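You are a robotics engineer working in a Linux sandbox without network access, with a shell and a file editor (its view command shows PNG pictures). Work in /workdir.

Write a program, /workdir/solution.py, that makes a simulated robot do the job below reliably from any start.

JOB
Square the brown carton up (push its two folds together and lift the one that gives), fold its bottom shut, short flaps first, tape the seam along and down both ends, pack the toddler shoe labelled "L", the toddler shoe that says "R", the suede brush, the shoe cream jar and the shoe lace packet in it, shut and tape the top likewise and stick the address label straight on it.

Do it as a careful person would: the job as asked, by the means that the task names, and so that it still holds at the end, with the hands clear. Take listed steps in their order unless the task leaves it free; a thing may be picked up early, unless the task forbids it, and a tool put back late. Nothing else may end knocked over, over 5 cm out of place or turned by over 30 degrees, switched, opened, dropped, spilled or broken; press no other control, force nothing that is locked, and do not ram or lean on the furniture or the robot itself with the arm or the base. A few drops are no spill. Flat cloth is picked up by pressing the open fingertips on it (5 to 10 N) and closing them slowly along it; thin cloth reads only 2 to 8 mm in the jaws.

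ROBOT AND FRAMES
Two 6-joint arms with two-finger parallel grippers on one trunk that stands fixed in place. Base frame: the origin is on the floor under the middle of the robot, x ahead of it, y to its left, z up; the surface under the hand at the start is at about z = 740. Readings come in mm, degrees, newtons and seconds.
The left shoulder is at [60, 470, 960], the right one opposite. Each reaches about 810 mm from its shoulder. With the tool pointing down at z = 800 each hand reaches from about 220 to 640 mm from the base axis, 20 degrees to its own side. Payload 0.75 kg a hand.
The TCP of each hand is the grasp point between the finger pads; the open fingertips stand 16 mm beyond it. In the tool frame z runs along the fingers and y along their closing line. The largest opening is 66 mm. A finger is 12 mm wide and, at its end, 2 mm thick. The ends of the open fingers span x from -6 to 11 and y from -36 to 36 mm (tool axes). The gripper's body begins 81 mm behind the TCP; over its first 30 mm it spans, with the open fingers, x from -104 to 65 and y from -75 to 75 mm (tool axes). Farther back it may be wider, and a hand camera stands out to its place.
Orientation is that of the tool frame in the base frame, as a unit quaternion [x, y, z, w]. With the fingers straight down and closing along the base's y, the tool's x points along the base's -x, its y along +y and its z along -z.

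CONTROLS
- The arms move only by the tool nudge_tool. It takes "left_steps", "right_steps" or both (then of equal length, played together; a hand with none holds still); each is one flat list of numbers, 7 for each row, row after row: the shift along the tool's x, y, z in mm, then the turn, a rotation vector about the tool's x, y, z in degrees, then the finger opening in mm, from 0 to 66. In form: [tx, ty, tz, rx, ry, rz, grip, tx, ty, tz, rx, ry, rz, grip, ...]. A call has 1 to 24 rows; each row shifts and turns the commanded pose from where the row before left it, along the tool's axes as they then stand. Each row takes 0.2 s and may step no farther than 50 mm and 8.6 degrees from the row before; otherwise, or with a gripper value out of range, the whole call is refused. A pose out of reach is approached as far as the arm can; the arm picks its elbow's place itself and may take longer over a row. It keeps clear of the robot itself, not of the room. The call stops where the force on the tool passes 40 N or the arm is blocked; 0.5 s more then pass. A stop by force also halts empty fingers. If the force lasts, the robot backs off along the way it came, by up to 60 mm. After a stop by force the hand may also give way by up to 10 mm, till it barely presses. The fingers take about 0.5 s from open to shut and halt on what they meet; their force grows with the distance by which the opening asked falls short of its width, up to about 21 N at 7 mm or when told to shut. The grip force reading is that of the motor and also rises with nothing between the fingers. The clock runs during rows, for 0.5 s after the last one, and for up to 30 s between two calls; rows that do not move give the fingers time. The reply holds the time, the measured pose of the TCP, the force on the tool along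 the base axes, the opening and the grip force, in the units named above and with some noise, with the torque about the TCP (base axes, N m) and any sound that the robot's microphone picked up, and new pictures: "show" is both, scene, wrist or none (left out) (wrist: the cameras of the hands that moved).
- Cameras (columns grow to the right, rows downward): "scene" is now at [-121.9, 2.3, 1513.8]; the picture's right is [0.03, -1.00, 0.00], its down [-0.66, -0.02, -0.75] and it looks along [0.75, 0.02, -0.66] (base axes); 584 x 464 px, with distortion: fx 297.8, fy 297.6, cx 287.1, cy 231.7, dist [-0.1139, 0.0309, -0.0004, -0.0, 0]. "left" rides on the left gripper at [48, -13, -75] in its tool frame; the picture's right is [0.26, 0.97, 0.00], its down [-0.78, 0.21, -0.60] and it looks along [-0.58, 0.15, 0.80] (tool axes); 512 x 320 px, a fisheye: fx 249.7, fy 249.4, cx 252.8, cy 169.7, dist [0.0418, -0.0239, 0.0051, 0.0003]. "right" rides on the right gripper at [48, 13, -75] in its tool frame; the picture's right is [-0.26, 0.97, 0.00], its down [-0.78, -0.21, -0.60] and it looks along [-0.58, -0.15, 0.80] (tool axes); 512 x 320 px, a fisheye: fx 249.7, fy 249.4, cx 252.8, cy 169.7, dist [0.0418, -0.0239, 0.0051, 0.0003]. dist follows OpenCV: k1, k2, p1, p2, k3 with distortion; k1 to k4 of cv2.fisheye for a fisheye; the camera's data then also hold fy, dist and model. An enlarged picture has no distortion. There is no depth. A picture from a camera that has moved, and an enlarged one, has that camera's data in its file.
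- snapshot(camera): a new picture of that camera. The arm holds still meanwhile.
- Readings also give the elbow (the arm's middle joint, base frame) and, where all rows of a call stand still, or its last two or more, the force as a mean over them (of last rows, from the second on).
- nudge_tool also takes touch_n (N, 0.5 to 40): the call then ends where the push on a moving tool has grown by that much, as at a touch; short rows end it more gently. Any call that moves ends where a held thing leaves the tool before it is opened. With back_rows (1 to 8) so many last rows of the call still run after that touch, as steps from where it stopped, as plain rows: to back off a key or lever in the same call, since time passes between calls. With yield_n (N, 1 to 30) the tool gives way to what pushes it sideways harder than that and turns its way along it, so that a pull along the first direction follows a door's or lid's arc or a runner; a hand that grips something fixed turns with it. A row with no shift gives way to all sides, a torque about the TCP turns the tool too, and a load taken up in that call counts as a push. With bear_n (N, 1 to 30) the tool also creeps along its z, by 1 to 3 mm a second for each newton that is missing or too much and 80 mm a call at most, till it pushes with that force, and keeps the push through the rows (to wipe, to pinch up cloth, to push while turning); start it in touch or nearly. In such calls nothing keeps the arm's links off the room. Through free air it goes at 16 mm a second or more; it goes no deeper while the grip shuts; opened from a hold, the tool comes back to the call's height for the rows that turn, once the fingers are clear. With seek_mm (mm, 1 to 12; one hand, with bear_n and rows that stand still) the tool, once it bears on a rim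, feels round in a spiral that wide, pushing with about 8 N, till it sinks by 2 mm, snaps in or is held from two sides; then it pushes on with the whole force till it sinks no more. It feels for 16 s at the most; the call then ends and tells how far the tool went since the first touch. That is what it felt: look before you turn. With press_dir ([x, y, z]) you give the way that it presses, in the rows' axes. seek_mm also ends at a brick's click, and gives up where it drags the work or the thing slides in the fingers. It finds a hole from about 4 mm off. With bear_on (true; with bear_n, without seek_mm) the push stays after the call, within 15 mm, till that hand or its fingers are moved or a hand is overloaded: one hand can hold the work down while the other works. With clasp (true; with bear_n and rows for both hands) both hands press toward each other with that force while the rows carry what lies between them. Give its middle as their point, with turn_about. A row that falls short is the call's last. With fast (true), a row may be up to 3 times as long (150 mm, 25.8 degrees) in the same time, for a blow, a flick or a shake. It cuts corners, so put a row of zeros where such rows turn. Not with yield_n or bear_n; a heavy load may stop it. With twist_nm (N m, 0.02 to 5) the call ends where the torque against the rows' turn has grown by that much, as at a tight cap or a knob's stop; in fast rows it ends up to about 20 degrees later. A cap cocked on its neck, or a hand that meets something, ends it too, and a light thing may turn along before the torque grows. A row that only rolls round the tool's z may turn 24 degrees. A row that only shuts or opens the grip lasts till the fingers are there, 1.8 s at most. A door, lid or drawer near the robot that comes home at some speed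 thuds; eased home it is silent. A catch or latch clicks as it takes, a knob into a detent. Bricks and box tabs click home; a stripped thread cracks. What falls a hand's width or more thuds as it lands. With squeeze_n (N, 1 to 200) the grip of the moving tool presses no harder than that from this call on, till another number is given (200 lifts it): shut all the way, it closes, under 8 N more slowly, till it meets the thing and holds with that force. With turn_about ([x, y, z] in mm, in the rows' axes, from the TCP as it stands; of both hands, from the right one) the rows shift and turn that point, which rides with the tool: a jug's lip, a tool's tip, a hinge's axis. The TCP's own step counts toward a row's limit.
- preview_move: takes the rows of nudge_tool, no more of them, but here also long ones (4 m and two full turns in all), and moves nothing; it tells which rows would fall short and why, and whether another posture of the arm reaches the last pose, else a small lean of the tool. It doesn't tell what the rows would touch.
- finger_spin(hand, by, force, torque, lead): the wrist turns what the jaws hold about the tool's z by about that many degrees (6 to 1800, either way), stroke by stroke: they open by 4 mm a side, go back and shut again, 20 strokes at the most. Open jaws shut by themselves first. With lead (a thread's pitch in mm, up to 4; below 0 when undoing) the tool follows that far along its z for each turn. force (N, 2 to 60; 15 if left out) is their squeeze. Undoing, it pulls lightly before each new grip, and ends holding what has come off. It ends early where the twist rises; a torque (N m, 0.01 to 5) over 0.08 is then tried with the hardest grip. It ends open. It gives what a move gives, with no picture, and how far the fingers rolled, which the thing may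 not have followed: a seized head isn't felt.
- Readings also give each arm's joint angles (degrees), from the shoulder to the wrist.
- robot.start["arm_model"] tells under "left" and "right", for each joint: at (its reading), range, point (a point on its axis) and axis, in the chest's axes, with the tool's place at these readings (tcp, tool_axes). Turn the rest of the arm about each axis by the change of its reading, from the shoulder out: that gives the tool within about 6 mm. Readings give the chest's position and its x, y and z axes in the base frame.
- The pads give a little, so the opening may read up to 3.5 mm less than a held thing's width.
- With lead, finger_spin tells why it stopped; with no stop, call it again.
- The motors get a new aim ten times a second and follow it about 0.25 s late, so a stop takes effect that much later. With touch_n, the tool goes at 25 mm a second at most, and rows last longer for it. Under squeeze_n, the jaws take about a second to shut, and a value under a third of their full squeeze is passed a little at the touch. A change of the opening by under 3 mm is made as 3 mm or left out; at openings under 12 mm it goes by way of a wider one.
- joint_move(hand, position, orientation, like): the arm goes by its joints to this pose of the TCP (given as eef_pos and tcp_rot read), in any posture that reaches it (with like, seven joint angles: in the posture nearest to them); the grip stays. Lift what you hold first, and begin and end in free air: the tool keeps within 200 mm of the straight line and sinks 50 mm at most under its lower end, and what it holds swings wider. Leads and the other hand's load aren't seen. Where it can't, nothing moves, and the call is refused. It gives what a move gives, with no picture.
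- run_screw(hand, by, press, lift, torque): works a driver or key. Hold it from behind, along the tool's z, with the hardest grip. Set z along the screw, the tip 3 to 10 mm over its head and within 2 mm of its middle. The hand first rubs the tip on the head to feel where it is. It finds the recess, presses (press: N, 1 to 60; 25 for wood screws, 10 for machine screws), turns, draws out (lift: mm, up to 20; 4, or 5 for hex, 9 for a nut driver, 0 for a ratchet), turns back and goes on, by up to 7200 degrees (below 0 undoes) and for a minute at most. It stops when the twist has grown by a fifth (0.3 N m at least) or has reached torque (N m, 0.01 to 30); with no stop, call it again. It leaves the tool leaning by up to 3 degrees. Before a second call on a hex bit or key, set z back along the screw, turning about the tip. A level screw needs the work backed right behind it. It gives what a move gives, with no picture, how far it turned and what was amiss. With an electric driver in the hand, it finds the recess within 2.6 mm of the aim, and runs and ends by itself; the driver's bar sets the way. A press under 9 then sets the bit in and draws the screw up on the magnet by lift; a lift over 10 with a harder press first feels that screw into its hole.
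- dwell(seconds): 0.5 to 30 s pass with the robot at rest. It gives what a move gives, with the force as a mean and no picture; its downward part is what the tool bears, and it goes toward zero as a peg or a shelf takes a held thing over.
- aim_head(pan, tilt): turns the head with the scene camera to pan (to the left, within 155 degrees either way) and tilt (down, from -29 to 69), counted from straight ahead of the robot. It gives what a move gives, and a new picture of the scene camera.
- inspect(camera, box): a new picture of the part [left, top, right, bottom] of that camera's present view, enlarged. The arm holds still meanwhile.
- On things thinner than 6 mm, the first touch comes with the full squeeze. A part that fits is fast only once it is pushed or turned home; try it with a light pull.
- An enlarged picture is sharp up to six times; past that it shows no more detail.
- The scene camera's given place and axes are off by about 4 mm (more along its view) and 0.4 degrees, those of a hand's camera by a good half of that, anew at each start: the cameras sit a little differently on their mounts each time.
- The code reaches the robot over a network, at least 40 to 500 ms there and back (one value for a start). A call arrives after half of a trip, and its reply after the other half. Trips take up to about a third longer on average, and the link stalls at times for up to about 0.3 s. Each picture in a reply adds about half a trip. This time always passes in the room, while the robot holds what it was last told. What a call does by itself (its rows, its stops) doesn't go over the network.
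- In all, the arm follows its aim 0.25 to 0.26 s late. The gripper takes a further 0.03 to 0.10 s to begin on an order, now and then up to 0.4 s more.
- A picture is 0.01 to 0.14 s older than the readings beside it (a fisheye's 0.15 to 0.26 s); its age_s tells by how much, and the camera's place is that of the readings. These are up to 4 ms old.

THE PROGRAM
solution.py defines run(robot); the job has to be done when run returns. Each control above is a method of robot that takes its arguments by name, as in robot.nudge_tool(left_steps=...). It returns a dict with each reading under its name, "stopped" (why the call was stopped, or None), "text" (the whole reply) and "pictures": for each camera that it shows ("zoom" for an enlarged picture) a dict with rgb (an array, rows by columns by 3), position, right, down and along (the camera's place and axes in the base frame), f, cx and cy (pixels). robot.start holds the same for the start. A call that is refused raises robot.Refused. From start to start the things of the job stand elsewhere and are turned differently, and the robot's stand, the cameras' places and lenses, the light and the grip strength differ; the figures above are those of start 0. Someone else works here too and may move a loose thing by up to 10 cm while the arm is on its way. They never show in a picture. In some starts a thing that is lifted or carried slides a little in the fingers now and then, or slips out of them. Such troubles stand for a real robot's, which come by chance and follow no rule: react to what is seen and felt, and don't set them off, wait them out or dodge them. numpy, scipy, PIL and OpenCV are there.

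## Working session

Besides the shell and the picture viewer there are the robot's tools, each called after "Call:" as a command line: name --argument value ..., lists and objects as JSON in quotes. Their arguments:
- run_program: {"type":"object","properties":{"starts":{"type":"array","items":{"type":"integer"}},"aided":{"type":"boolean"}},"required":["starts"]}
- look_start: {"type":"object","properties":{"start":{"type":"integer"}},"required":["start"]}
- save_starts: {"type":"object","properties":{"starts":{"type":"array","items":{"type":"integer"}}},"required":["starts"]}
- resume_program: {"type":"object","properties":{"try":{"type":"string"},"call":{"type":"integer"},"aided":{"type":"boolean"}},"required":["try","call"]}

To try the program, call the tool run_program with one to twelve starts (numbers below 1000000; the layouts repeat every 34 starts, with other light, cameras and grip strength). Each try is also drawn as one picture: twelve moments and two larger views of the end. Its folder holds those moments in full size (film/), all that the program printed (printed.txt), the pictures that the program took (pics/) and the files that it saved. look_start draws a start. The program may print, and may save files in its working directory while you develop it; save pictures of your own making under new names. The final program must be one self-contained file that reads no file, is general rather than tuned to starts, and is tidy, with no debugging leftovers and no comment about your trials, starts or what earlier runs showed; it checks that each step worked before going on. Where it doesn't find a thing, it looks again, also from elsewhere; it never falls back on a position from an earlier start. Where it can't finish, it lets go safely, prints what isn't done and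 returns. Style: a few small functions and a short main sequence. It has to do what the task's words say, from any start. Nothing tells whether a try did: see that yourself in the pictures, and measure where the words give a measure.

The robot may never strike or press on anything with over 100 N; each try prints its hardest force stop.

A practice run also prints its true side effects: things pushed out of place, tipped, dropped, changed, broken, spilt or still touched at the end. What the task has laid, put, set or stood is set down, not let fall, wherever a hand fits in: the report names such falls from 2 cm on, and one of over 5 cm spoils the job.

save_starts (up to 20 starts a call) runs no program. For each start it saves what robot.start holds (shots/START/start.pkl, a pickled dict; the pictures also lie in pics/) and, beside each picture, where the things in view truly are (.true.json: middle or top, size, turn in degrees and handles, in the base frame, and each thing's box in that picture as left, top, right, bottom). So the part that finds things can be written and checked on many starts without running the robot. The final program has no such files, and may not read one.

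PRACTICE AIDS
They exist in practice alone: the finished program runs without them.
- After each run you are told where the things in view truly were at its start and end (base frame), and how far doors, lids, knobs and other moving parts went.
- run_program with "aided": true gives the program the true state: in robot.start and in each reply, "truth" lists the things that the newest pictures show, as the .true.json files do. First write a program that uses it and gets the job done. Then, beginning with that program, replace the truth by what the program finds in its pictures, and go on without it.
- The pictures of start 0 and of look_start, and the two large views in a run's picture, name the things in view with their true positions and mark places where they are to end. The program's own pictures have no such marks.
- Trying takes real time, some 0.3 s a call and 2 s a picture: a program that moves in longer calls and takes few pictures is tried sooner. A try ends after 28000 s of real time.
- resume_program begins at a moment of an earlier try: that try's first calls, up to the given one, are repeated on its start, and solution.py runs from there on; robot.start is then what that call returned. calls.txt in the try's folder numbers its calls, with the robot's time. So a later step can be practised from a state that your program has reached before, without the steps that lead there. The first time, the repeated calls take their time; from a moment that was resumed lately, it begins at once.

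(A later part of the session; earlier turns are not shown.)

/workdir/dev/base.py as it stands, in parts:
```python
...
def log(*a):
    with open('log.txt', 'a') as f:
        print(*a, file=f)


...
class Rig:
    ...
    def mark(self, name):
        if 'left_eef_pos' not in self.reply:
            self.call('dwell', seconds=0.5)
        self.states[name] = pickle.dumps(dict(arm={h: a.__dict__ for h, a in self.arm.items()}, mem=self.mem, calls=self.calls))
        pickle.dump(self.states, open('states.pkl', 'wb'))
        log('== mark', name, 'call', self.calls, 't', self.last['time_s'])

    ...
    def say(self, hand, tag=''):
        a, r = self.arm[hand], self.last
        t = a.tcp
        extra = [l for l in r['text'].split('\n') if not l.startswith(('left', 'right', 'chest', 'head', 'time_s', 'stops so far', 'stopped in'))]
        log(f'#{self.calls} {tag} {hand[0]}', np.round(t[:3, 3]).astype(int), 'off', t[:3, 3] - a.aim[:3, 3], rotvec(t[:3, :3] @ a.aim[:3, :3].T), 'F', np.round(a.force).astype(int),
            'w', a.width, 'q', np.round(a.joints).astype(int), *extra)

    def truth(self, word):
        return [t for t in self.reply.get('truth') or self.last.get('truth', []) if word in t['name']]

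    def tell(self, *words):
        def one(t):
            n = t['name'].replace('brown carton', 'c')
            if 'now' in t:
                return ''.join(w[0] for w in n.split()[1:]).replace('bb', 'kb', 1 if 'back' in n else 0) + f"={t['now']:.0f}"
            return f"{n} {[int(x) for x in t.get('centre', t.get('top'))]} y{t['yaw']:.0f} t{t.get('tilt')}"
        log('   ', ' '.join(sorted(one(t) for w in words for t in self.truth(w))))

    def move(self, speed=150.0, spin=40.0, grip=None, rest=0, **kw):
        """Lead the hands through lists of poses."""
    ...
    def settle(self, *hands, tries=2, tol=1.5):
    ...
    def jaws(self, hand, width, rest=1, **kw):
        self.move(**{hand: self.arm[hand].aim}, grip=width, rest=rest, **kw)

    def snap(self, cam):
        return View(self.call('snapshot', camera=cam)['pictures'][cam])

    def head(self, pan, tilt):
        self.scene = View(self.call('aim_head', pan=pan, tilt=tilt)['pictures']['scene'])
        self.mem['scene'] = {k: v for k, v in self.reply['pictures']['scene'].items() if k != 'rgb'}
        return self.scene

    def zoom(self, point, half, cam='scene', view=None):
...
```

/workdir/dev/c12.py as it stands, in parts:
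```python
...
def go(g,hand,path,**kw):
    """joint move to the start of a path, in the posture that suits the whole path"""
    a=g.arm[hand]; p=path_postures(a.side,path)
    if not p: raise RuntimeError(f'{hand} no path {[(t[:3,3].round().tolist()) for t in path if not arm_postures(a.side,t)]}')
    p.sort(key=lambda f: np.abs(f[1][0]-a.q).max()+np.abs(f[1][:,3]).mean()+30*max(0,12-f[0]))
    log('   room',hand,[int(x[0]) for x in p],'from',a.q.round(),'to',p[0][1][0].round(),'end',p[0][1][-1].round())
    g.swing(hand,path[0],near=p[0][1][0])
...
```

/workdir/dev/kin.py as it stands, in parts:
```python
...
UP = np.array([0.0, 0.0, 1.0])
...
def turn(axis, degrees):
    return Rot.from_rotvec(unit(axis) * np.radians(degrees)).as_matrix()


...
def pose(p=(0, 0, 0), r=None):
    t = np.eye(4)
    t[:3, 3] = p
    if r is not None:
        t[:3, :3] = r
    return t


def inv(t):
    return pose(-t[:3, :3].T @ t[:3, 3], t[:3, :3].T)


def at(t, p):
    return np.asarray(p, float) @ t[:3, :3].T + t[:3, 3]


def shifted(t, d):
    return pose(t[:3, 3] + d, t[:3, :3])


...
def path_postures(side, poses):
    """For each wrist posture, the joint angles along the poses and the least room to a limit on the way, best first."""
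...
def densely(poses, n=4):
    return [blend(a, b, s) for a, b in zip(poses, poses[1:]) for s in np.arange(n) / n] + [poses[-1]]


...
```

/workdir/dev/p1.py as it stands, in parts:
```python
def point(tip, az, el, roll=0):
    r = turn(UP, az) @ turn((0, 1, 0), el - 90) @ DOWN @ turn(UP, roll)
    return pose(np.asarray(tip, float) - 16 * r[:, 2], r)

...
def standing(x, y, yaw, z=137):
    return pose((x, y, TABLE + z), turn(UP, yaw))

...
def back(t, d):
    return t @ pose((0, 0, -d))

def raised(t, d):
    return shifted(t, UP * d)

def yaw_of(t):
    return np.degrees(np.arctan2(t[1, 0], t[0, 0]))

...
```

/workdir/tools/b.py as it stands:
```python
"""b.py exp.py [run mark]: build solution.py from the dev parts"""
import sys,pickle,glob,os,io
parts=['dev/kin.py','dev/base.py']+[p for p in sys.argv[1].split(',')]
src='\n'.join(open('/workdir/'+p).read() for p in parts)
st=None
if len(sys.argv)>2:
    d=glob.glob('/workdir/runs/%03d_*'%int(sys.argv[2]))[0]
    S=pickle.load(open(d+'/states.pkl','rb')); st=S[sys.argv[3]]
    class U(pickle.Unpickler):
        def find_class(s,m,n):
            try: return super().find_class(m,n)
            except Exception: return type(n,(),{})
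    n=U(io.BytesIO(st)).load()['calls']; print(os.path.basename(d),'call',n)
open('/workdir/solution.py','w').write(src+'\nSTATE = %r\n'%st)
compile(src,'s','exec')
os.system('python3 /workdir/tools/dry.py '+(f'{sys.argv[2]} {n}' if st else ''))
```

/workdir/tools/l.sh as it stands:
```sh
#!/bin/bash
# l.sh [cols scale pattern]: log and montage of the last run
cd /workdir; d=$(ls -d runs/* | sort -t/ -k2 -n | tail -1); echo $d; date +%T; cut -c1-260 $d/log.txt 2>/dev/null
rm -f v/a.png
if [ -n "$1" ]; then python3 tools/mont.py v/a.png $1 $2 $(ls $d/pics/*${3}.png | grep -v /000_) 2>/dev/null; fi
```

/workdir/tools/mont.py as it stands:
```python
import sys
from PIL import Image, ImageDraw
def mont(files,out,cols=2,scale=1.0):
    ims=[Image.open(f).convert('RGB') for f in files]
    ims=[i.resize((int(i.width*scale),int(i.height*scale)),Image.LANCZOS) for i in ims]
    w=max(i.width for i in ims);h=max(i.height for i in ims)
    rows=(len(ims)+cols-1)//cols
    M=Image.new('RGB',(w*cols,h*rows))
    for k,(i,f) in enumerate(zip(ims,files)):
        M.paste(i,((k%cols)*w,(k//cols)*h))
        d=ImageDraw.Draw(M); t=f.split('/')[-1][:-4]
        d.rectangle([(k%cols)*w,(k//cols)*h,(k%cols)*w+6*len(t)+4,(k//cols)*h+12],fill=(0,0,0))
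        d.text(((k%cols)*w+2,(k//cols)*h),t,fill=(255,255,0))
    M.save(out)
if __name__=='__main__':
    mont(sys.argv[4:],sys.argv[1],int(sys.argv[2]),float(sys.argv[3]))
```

View /workdir/v/a.png

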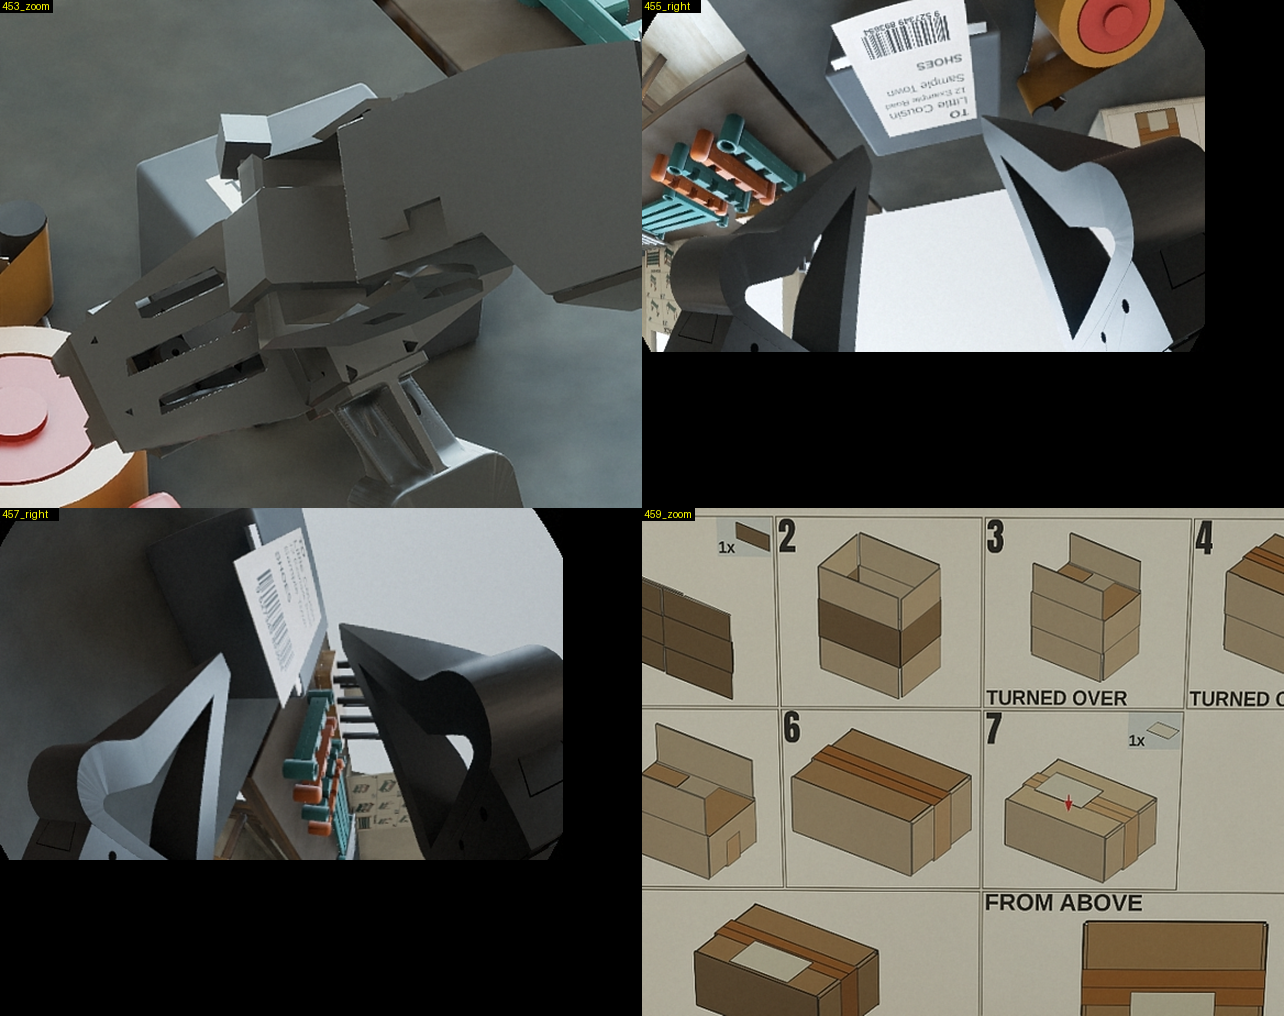

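```bash
cd /workdir; cat >> dev/p2.py <<'EOF'

def on_label(az=45, el=8, roll=90):
    return point((-37, -17, 0), az, el, roll)

def take_label(g, A, W):
    H = on_label(roll=g.mem.get('roll', 90))
    T = A @ H
    go(g, 'right', [raised(back(T, 60), 90), back(T, 50), T, raised(back(T, 30), 60)])
    g.move(right=back(T, 50), grip=26, rest=1); g.settle('right'); g.snap('right')
    g.move(right=T, speed=50, rest=1); g.settle('right'); g.snap('right'); g.say('right')
    g.jaws('right', 0, rest=2, show='both'); g.say('right'); g.tell('label')
    g.move(right=shifted(T, -A[:3, 0] * 25 + UP * 6), speed=25, rest=1, show='both'); g.say('right'); g.tell('label')
    g.move(right=shifted(T, -A[:3, 0] * 50 + UP * 60), speed=50, rest=1, show='both'); g.say('right'); g.tell('label'); log(g.truth('address'))
    g.zoom(at(g.R.tcp @ inv(H), (0, 0, 0)), 90)
    return H
EOF
cat > dev/m.py <<'EOF'
def main(g):
    W = standing(373, 10, 61.5, 52)
    A = pose((511, -450, 815))
    B = W @ pose((-44, 0, 54), turn(UP, -90))
    for roll in (90, -90):
        H = on_label(roll=roll)
        way = densely([A @ H, raised(A @ H, 100), raised(B @ H, 70), B @ H], 6)
        log('room', roll, [(int(r), t[::6].round().astype(int).tolist()) for r, t in path_postures(-1, way)])
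    g.move(right=raised(g.R.aim, 120))
    g.head(-20, 50)
    H = take_label(g, A, W)
    g.mark('label')
    g.move(right=[raised(A @ H, 110), raised(B @ H, 70)], speed=100, rest=1, show='both'); g.tell('label'); log(g.truth('address'))
    g.zoom(at(g.R.tcp @ inv(H), (0, 0, 0)), 90)
EOF
python3 tools/b.py $(cat P),dev/m.py 63 end | cut -c1-1200 | tail -3
```

```text
dry ok
room 90 [(22, [[-29, 43, 127, -76, -79, 100], [-29, 22, 132, -79, -76, 116], [83, 31, 112, 76, -70, 54], [83, 42, 110, 73, -72, 63]]), (-80, [[-29, 43, 127, 104, 79, -80], [-29, 22, 132, 101, 76, -64], [83, 31, 112, 256, 70, -126], [83, 42, 110, 253, 72, -117]])] room -90 [(22, [[-29, 43, 127, -76, -79, -80], [-29, 22, 132, -79, -76, -64], [83, 31, 112, 76, -70, -126], [83, 42, 110, 73, -72, -117]]), (-80, [[-29, 43, 127, 104, 79, 100], [-29, 22, 132, 101, 76, 116], [83, 31, 112, 256, 70, 54], [83, 42, 110, 253, 72, 63]])] room right [23, 27] from [  6.  -8. 157.  12. -38.  84.] to [-41.  22. 134. -89. -81. 115.] end [-35.  29. 132. -83. -79. 109.]
063_start12 call 394
```

Call:
resume_program --try "063_start12" --call 394 --aided true

```text
start 12: the program ran to its end; ended at 806 s after 16 calls; force stops 0; side effects: pc label is still touched; picture: runs/064_start12/film.png
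truly, at the start (base frame, mm): brown carton middle [441.0, 100.0, 742.0], turned -90.0 degrees; toddler shoe middle [371.0, 385.0, 762.0], turned 0.0 degrees; brown carton inside top [396.0, 100.0, 828.0], turned -90.0 degrees; toddler shoe middle [669.0, 396.0, 762.0], turned -71.0 degrees; suede brush middle [504.0, 267.0, 754.0], turned -34.0 degrees; shoe cream jar middle [558.0, 453.0, 759.0], turned -73.0 degrees; shoe lace packet middle [606.0, 263.0, 751.0], turned -88.0 degrees; address label middle [511.0, -450.0, 815.0], turned -90.0 degrees; brown carton back bottom flap middle [347.0, -70.0, 752.0], turned to 0.0 degrees (shut 90.0, open 0.0); brown carton back wall middle [441.0, -70.0, 752.0], turned to 178.0 degrees (shut 90.0, open 0.0); brown carton front bottom flap middle [347.0, 100.0, 742.0], turned to 0.0 degrees (shut 90.0, open 0.0); brown carton back top flap middle [535.0, -70.0, 752.0], turned to 0.0 degrees (shut 90.0, open 0.0); brown carton left bottom flap middle [351.0, 135.0, 749.0], turned to 0.0 degrees (shut 90.0, open 0.0); brown carton left wall middle [441.0, 135.0, 749.0], turned to 2.0 degrees (shut 90.0, open 0.0); red tape gun middle [455.0, -298.0, 769.0], turned 5.0 degrees; brown carton front top flap middle [535.0, 100.0, 742.0], turned to 0.0 degrees (shut 90.0, open 0.0)
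truly, at the end (base frame, mm): brown carton middle [334.0, -67.0, 792.0], turned 151.0 degrees; address label middle [350.0, -29.0, 898.0], turned -118.0 degrees; brown carton front top flap middle [355.0, -29.0, 843.0], turned to 90.0 degrees (shut 90.0, open 0.0); brown carton right top flap middle [305.0, 49.0, 839.0], turned to 89.9 degrees (shut 90.0, open 0.0); brown carton back top flap middle [391.0, 50.0, 843.0], turned to 90.1 degrees (shut 90.0, open 0.0); brown carton right wall middle [266.0, 69.0, 792.0], turned to 87.7 degrees (shut 90.0, open 0.0); brown carton left top flap middle [441.0, -28.0, 839.0], turned to 89.9 degrees (shut 90.0, open 0.0); brown carton right bottom flap middle [305.0, 49.0, 745.0], turned to 89.7 degrees (shut 90.0, open 0.0); brown carton back wall middle [412.0, 88.0, 792.0], turned to 92.3 degrees (shut 90.0, open 0.0); brown carton left wall middle [480.0, -48.0, 792.0], turned to 87.7 degrees (shut 90.0, open 0.0); red tape gun middle [462.0, -295.0, 769.0], turned 3.0 degrees; carton leaflet middle [785.0, 0.0, 873.0], turned -90.0 degrees
truly, parts that move: brown carton back bottom flap turns from 90 (shut) to 0 (open) degrees: 0 at the start, 0 to 0 on the way, 0 at the end; brown carton back wall turns from 90 (shut) to 0 (open) degrees: 178 at the start, 92.3 to 178 on the way, 92.3 at the end; brown carton front bottom flap turns from 90 (shut) to 0 (open) degrees: 0 at the start, 0 to 90 on the way, 90 at the end; brown carton back top flap turns from 90 (shut) to 0 (open) degrees: 0 at the start, 0 to 90.1 on the way, 90.1 at the end; brown carton left bottom flap turns from 90 (shut) to 0 (open) degrees: 0 at the start, 0 to 0 on the way, 0 at the end; brown carton left wall turns from 90 (shut) to 0 (open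) degrees: 2 at the start, 2 to 87.7 on the way, 87.7 at the end; brown carton front top flap turns from 90 (shut) to 0 (open) degrees: 0 at the start, 0 to 90.1 on the way, 90 at the end; brown carton left top flap turns from 90 (shut) to 0 (open) degrees: 89.9 at the start, 89.9 to 89.9 on the way, 89.9 at the end
```

```bash
cd /workdir; tools/l.sh | cut -c1-320 | grep -v "room"; d=$(ls -d runs/064*); python3 tools/mont.py v/a.png 4 0.7 $(ls $d/pics/*right.png $d/pics/*zoom.png)
```

```text
runs/064_start12
01:07:17
#401  r [ 463 -479  818] off [-0.2 -0.5  0.3] [-0.2 -0.4  0.1] F [-5  1  5] w 25.7 q [-30  43 126 -74 -78  99]
#402  r [ 463 -479  817] off [ 0.2 -0.4  0.2] [-0.2 -0.4  0.1] F [-7  0  7] w 0.5 q [-30  43 126 -74 -78  99]
    address label [511, -450, 818] y-90 t0 label feeder [537, -450, 777] y-90 t0
#403  r [ 439 -479  826] off [ 1.2 -0.7  2.4] [-0.2 -0.5 -0. ] F [ 5 -1 -8] w 0.3 q [-32  40 131 -76 -79  97]
    address label [487, -450, 822] y-89 t8 label feeder [537, -450, 777] y-90 t0
#404  r [ 413 -477  878] off [0.3 1.  1.1] [-0.1 -0.5  0.2] F [ 3 -2 -7] w 0.3 q [-35  28 139 -79 -79 102]
    address label [458, -449, 861] y-89 t22 label feeder [537, -450, 777] y-90 t0
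[{'name': 'address label', 'centre': [458.0, -449.0, 861.0], 'size': [76.0, 114.0, 0.0], 'yaw': -89.0, 'tilt': 22, 'foot_top_z': [841.0, 882.0]}]
== mark label call 406 t 796.1
    address label [351, -30, 898] y-118 t23
[{'name': 'address label', 'centre': [351.0, -30.0, 898.0], 'size': [76.0, 114.0, 0.0], 'yaw': -118.0, 'tilt': 23, 'foot_top_z': [876.0, 919.0]}]
== mark end call 410 t 805.9
```

View /workdir/v/a.png

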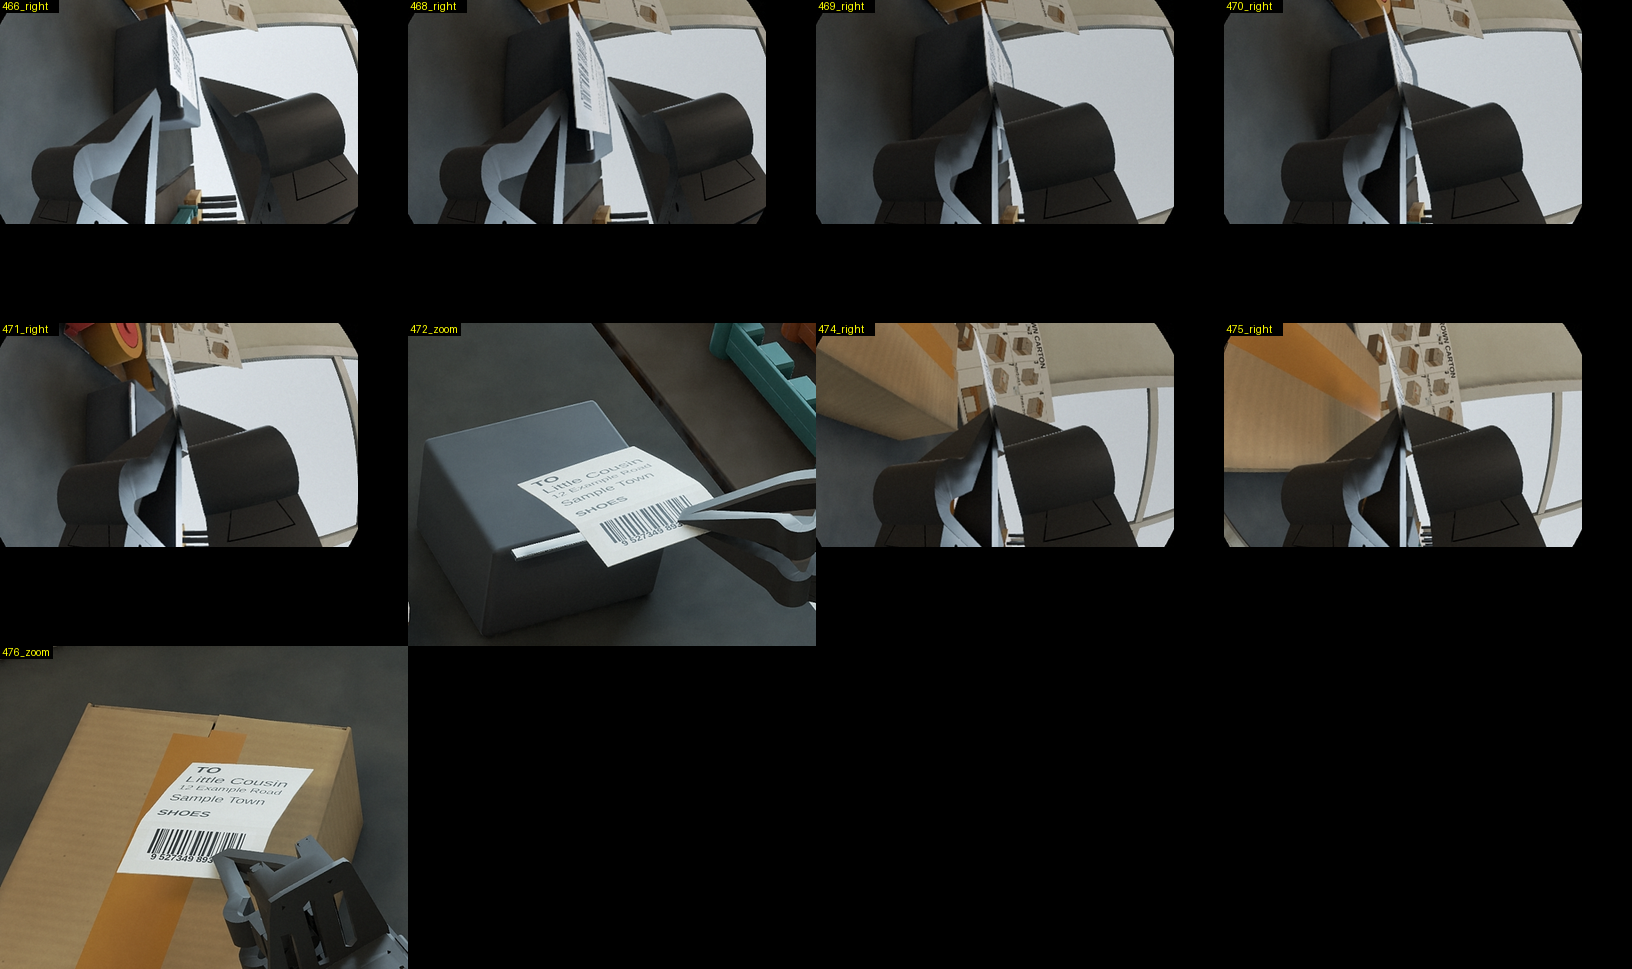

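```bash
cd /workdir
cat > dev/m.py <<'EOF'
def lab(g, W, tag=''):
    for t in g.truth('address'): log('   label', tag, at(inv(W), t['centre']), t['yaw'] + 180 - yaw_of(W), t['tilt'], t['foot_top_z'], g.reply.get('heard'))
def main(g):
    W = standing(373, 10, 61.5, 52)
    B = W @ pose((-44, 0, 54), turn(UP, -90))
    def P(h, dx, pitch):
        return B @ pose((-37 + dx, -17, h), turn((0, 1, 0), pitch)) @ point((0, 0, 0), 45, 0, 90)
    look = lambda: g.zoom(at(B, (0, 0, 10)), 75)
    g.head(0, 52)
    g.move(right=P(62, 8, 10), rest=1, show='scene'); g.settle('right'); lab(g, W); look()
    g.move(right=P(44, 8, 10), speed=30, rest=1, show='scene'); lab(g, W)
    g.move(right=P(25, 3, 12), speed=30, rest=1, show='scene'); lab(g, W); look()
    g.move(right=P(8, 0, 14), speed=30, rest=1, show='scene'); lab(g, W); g.say('right'); look()
    L = lambda x, h: B @ point((x, 0, h), -35, 55, 0)
    go(g, 'left', [L(25, 90), L(25, 0), L(-45, 0)])
    g.move(left=L(25, 15), grip=0); g.settle('left')
    g.move(left=L(25, -7), speed=30, rest=2, show='scene'); lab(g, W); g.say('left'); look()
    g.mark('pinned')
    g.jaws('right', 14, rest=2, show='scene'); lab(g, W); look()
    g.move(right=back(P(12, 0, 14), 45), speed=30, rest=1, show='scene'); lab(g, W); g.say('right'); look()
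    g.move(right=raised(back(P(12, 0, 14), 100), 60))
    g.move(left=[L(50, -6), L(-50, -6)], speed=40, rest=1, show='scene'); lab(g, W); g.say('left')
    g.move(left=[L(-50, 40), L(-50, 120)], rest=1, show='scene'); lab(g, W); look()
EOF
python3 tools/b.py $(cat P),dev/m.py 64 end | cut -c1-600 | tail -5
```

```text
HANDS [365. -41. 858.] [305. -37. 851.] [(19, 'finger', 'finger')]
HANDS [365. -41. 858.] [305. -37. 851.] [(16, 'finger', 'finger')]
dry ok
room left [12, -1] from [  14.   22.   99. -123.  -86. -120.] to [ 57.  27.  80.   6.  38. -10.] end [ 62.  25. 103.   4.  17.  -5.]
064_start12 call 410
```

Call:
resume_program --try "064_start12" --call 410 --aided true

```text
start 12: the program ran to its end; ended at 844 s after 26 calls; force stops 0; side effects: none; picture: runs/065_start12/film.png
truly, at the start (base frame, mm): brown carton middle [441.0, 100.0, 742.0], turned -90.0 degrees; toddler shoe middle [371.0, 385.0, 762.0], turned 0.0 degrees; brown carton inside top [396.0, 100.0, 828.0], turned -90.0 degrees; toddler shoe middle [669.0, 396.0, 762.0], turned -71.0 degrees; suede brush middle [504.0, 267.0, 754.0], turned -34.0 degrees; shoe cream jar middle [558.0, 453.0, 759.0], turned -73.0 degrees; shoe lace packet middle [606.0, 263.0, 751.0], turned -88.0 degrees; address label middle [511.0, -450.0, 815.0], turned -90.0 degrees; brown carton back bottom flap middle [347.0, -70.0, 752.0], turned to 0.0 degrees (shut 90.0, open 0.0); brown carton back wall middle [441.0, -70.0, 752.0], turned to 178.0 degrees (shut 90.0, open 0.0); brown carton front bottom flap middle [347.0, 100.0, 742.0], turned to 0.0 degrees (shut 90.0, open 0.0); brown carton back top flap middle [535.0, -70.0, 752.0], turned to 0.0 degrees (shut 90.0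, open 0.0); brown carton left bottom flap middle [351.0, 135.0, 749.0], turned to 0.0 degrees (shut 90.0, open 0.0); brown carton left wall middle [441.0, 135.0, 749.0], turned to 2.0 degrees (shut 90.0, open 0.0); red tape gun middle [455.0, -298.0, 769.0], turned 5.0 degrees; brown carton front top flap middle [535.0, 100.0, 742.0], turned to 0.0 degrees (shut 90.0, open 0.0)
truly, at the end (base frame, mm): brown carton middle [305.0, -54.0, 792.0], turned 148.0 degrees; address label middle [325.0, -12.0, 845.0], turned -121.0 degrees; brown carton front top flap middle [327.0, -17.0, 843.0], turned to 90.0 degrees (shut 90.0, open 0.0); brown carton right top flap middle [282.0, 65.0, 839.0], turned to 89.7 degrees (shut 90.0, open 0.0); brown carton back top flap middle [368.0, 60.0, 843.0], turned to 89.9 degrees (shut 90.0, open 0.0); brown carton left top flap middle [414.0, -21.0, 839.0], turned to 89.7 degrees (shut 90.0, open 0.0); brown carton right wall middle [244.0, 86.0, 792.0], turned to 87.7 degrees (shut 90.0, open 0.0); brown carton left wall middle [451.0, -43.0, 792.0], turned to 87.7 degrees (shut 90.0, open 0.0); brown carton back wall middle [391.0, 97.0, 792.0], turned to 92.3 degrees (shut 90.0, open 0.0); red tape gun middle [462.0, -295.0, 769.0], turned 3.0 degrees
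truly, parts that move: brown carton back bottom flap turns from 90 (shut) to 0 (open) degrees: 0 at the start, 0 to 0 on the way, 0 at the end; brown carton back wall turns from 90 (shut) to 0 (open) degrees: 178 at the start, 92.3 to 178 on the way, 92.3 at the end; brown carton front bottom flap turns from 90 (shut) to 0 (open) degrees: 0 at the start, 0 to 0 on the way, 0 at the end; brown carton back top flap turns from 90 (shut) to 0 (open) degrees: 0 at the start, 0 to 90.1 on the way, 89.9 at the end; brown carton left bottom flap turns from 90 (shut) to 0 (open) degrees: 0 at the start, 0 to 0 on the way, 0 at the end; brown carton left wall turns from 90 (shut) to 0 (open) degrees: 2 at the start, 2 to 87.7 on the way, 87.7 at the end; brown carton front top flap turns from 90 (shut) to 0 (open) degrees: 0 at the start, 0 to 90 on the way, 90 at the end; brown carton right top flap turns from 90 (shut) to 0 (open) degrees: 89.9 at the start, 89.7 to 89.9 on the way, 89.7 at the end
```

```bash
cd /workdir; tools/l.sh 4 0.65 _zoom | cut -c1-220 | grep -v "room"
```

```text
runs/065_start12
01:09:50
   label  [-43.2  -6.4  97. ] 0.4999999999999929 26 [868.0, 910.0] None
   label  [-41.   -4.1  81. ] 0.4999999999999929 27 [851.0, 895.0] None
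   label  [-39.8  -0.   69. ] 0.4999999999999929 19 [845.0, 878.0] None
   label  [-40.3   0.9  61. ] 0.4999999999999929 9 [845.0, 862.0] None
#419  r [296 -27 859] off [-0.1  3.8  2.6] [0.8 0.2 0.1] F [-1 -7  6] w 0.3 q [ 82  39 111  75 -68  71]
   label  [-39.4   1.4  61. ] 0.4999999999999929 11 [845.0, 862.0] None
#425  l [372 -35 862] off [ 1.9 -2.7  9.9] [-0.7 -0.6  0.1] F [ 0  0 10] w 0.0 q [ 59  34  87   5  21 -10]
== mark pinned call 427 t 829.0
   label  [-39.4   1.4  62. ] 0.4999999999999929 12 [845.0, 862.0] None
   label  [-39.4   1.4  59. ] 0.4999999999999929 9 [845.0, 858.0] None
#430  r [285 -33 864] off [30.9 10.8 -4.3] [ 0.8  0.3 -0.3] F [ 4  8 -6] w 14.3 q [ 83  38 112  77 -69  71]
   label  [-42.2  31.7  53. ] -2.500000000000007 0 [845.0, 846.0] None
#433  l [307   1 862] off [ 3.  -2.1  9.1] [-1.  -0.7  0.2] F [ 4 -8  1] w 0.0 q [ 64  24 105  -2  12   1]
   label  [-42.2  31.7  53. ] -2.500000000000007 0 [845.0, 846.0] None
== mark end call 436 t 843.3
```

View /workdir/v/a.png

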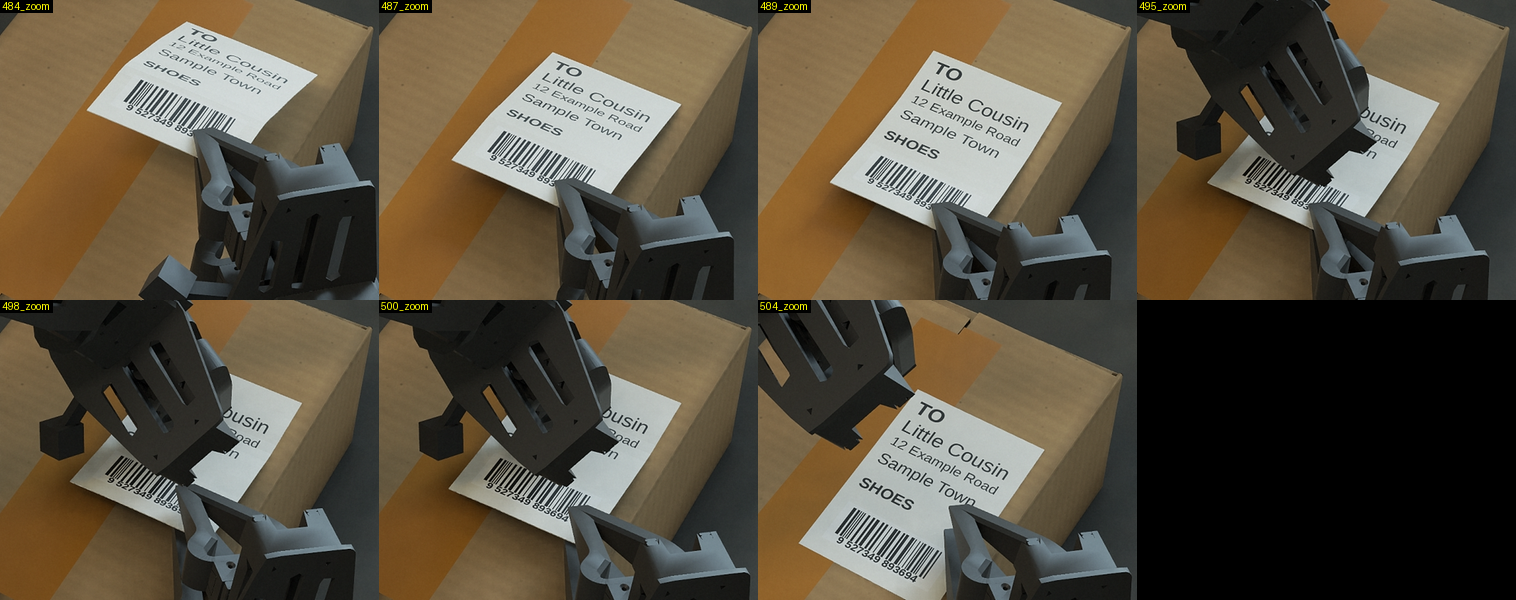

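```bash
cd /workdir && wc -l dev/*.py tools/*
```

```text
  206 dev/base.py
   24 dev/c12.py
   42 dev/e1.py
   23 dev/e10.py
   22 dev/e11.py
   15 dev/e12.py
    8 dev/e13.py
   10 dev/e14.py
   22 dev/e15.py
   21 dev/e16.py
   15 dev/e2.py
   24 dev/e3.py
   16 dev/e4.py
   26 dev/e5.py
    8 dev/e6.py
   17 dev/e7.py
   18 dev/e8.py
   10 dev/e9.py
   31 dev/j1.py
   50 dev/j2.py
   35 dev/j3.py
   21 dev/j4.py
   33 dev/j5.py
    4 dev/j6.py
    4 dev/j7.py
   35 dev/j8.py
    5 dev/k1.py
   14 dev/k2.py
  187 dev/kin.py
   23 dev/m.py
  187 dev/p1.py
  129 dev/p2.py
   15 dev/x1.py
   20 dev/x2.py
    4 dev/x3.py
   16 tools/b.py
   58 tools/cal1.py
   68 tools/cal2.py
   70 tools/cal3.py
   21 tools/cal4.py
   49 tools/col.py
    9 tools/crop.py
   62 tools/dry.py
    5 tools/l.sh
   14 tools/lay.py
   16 tools/mont.py
   33 tools/stiff.py
   25 tools/t.py
    6 tools/tr.py
 1776 total
```

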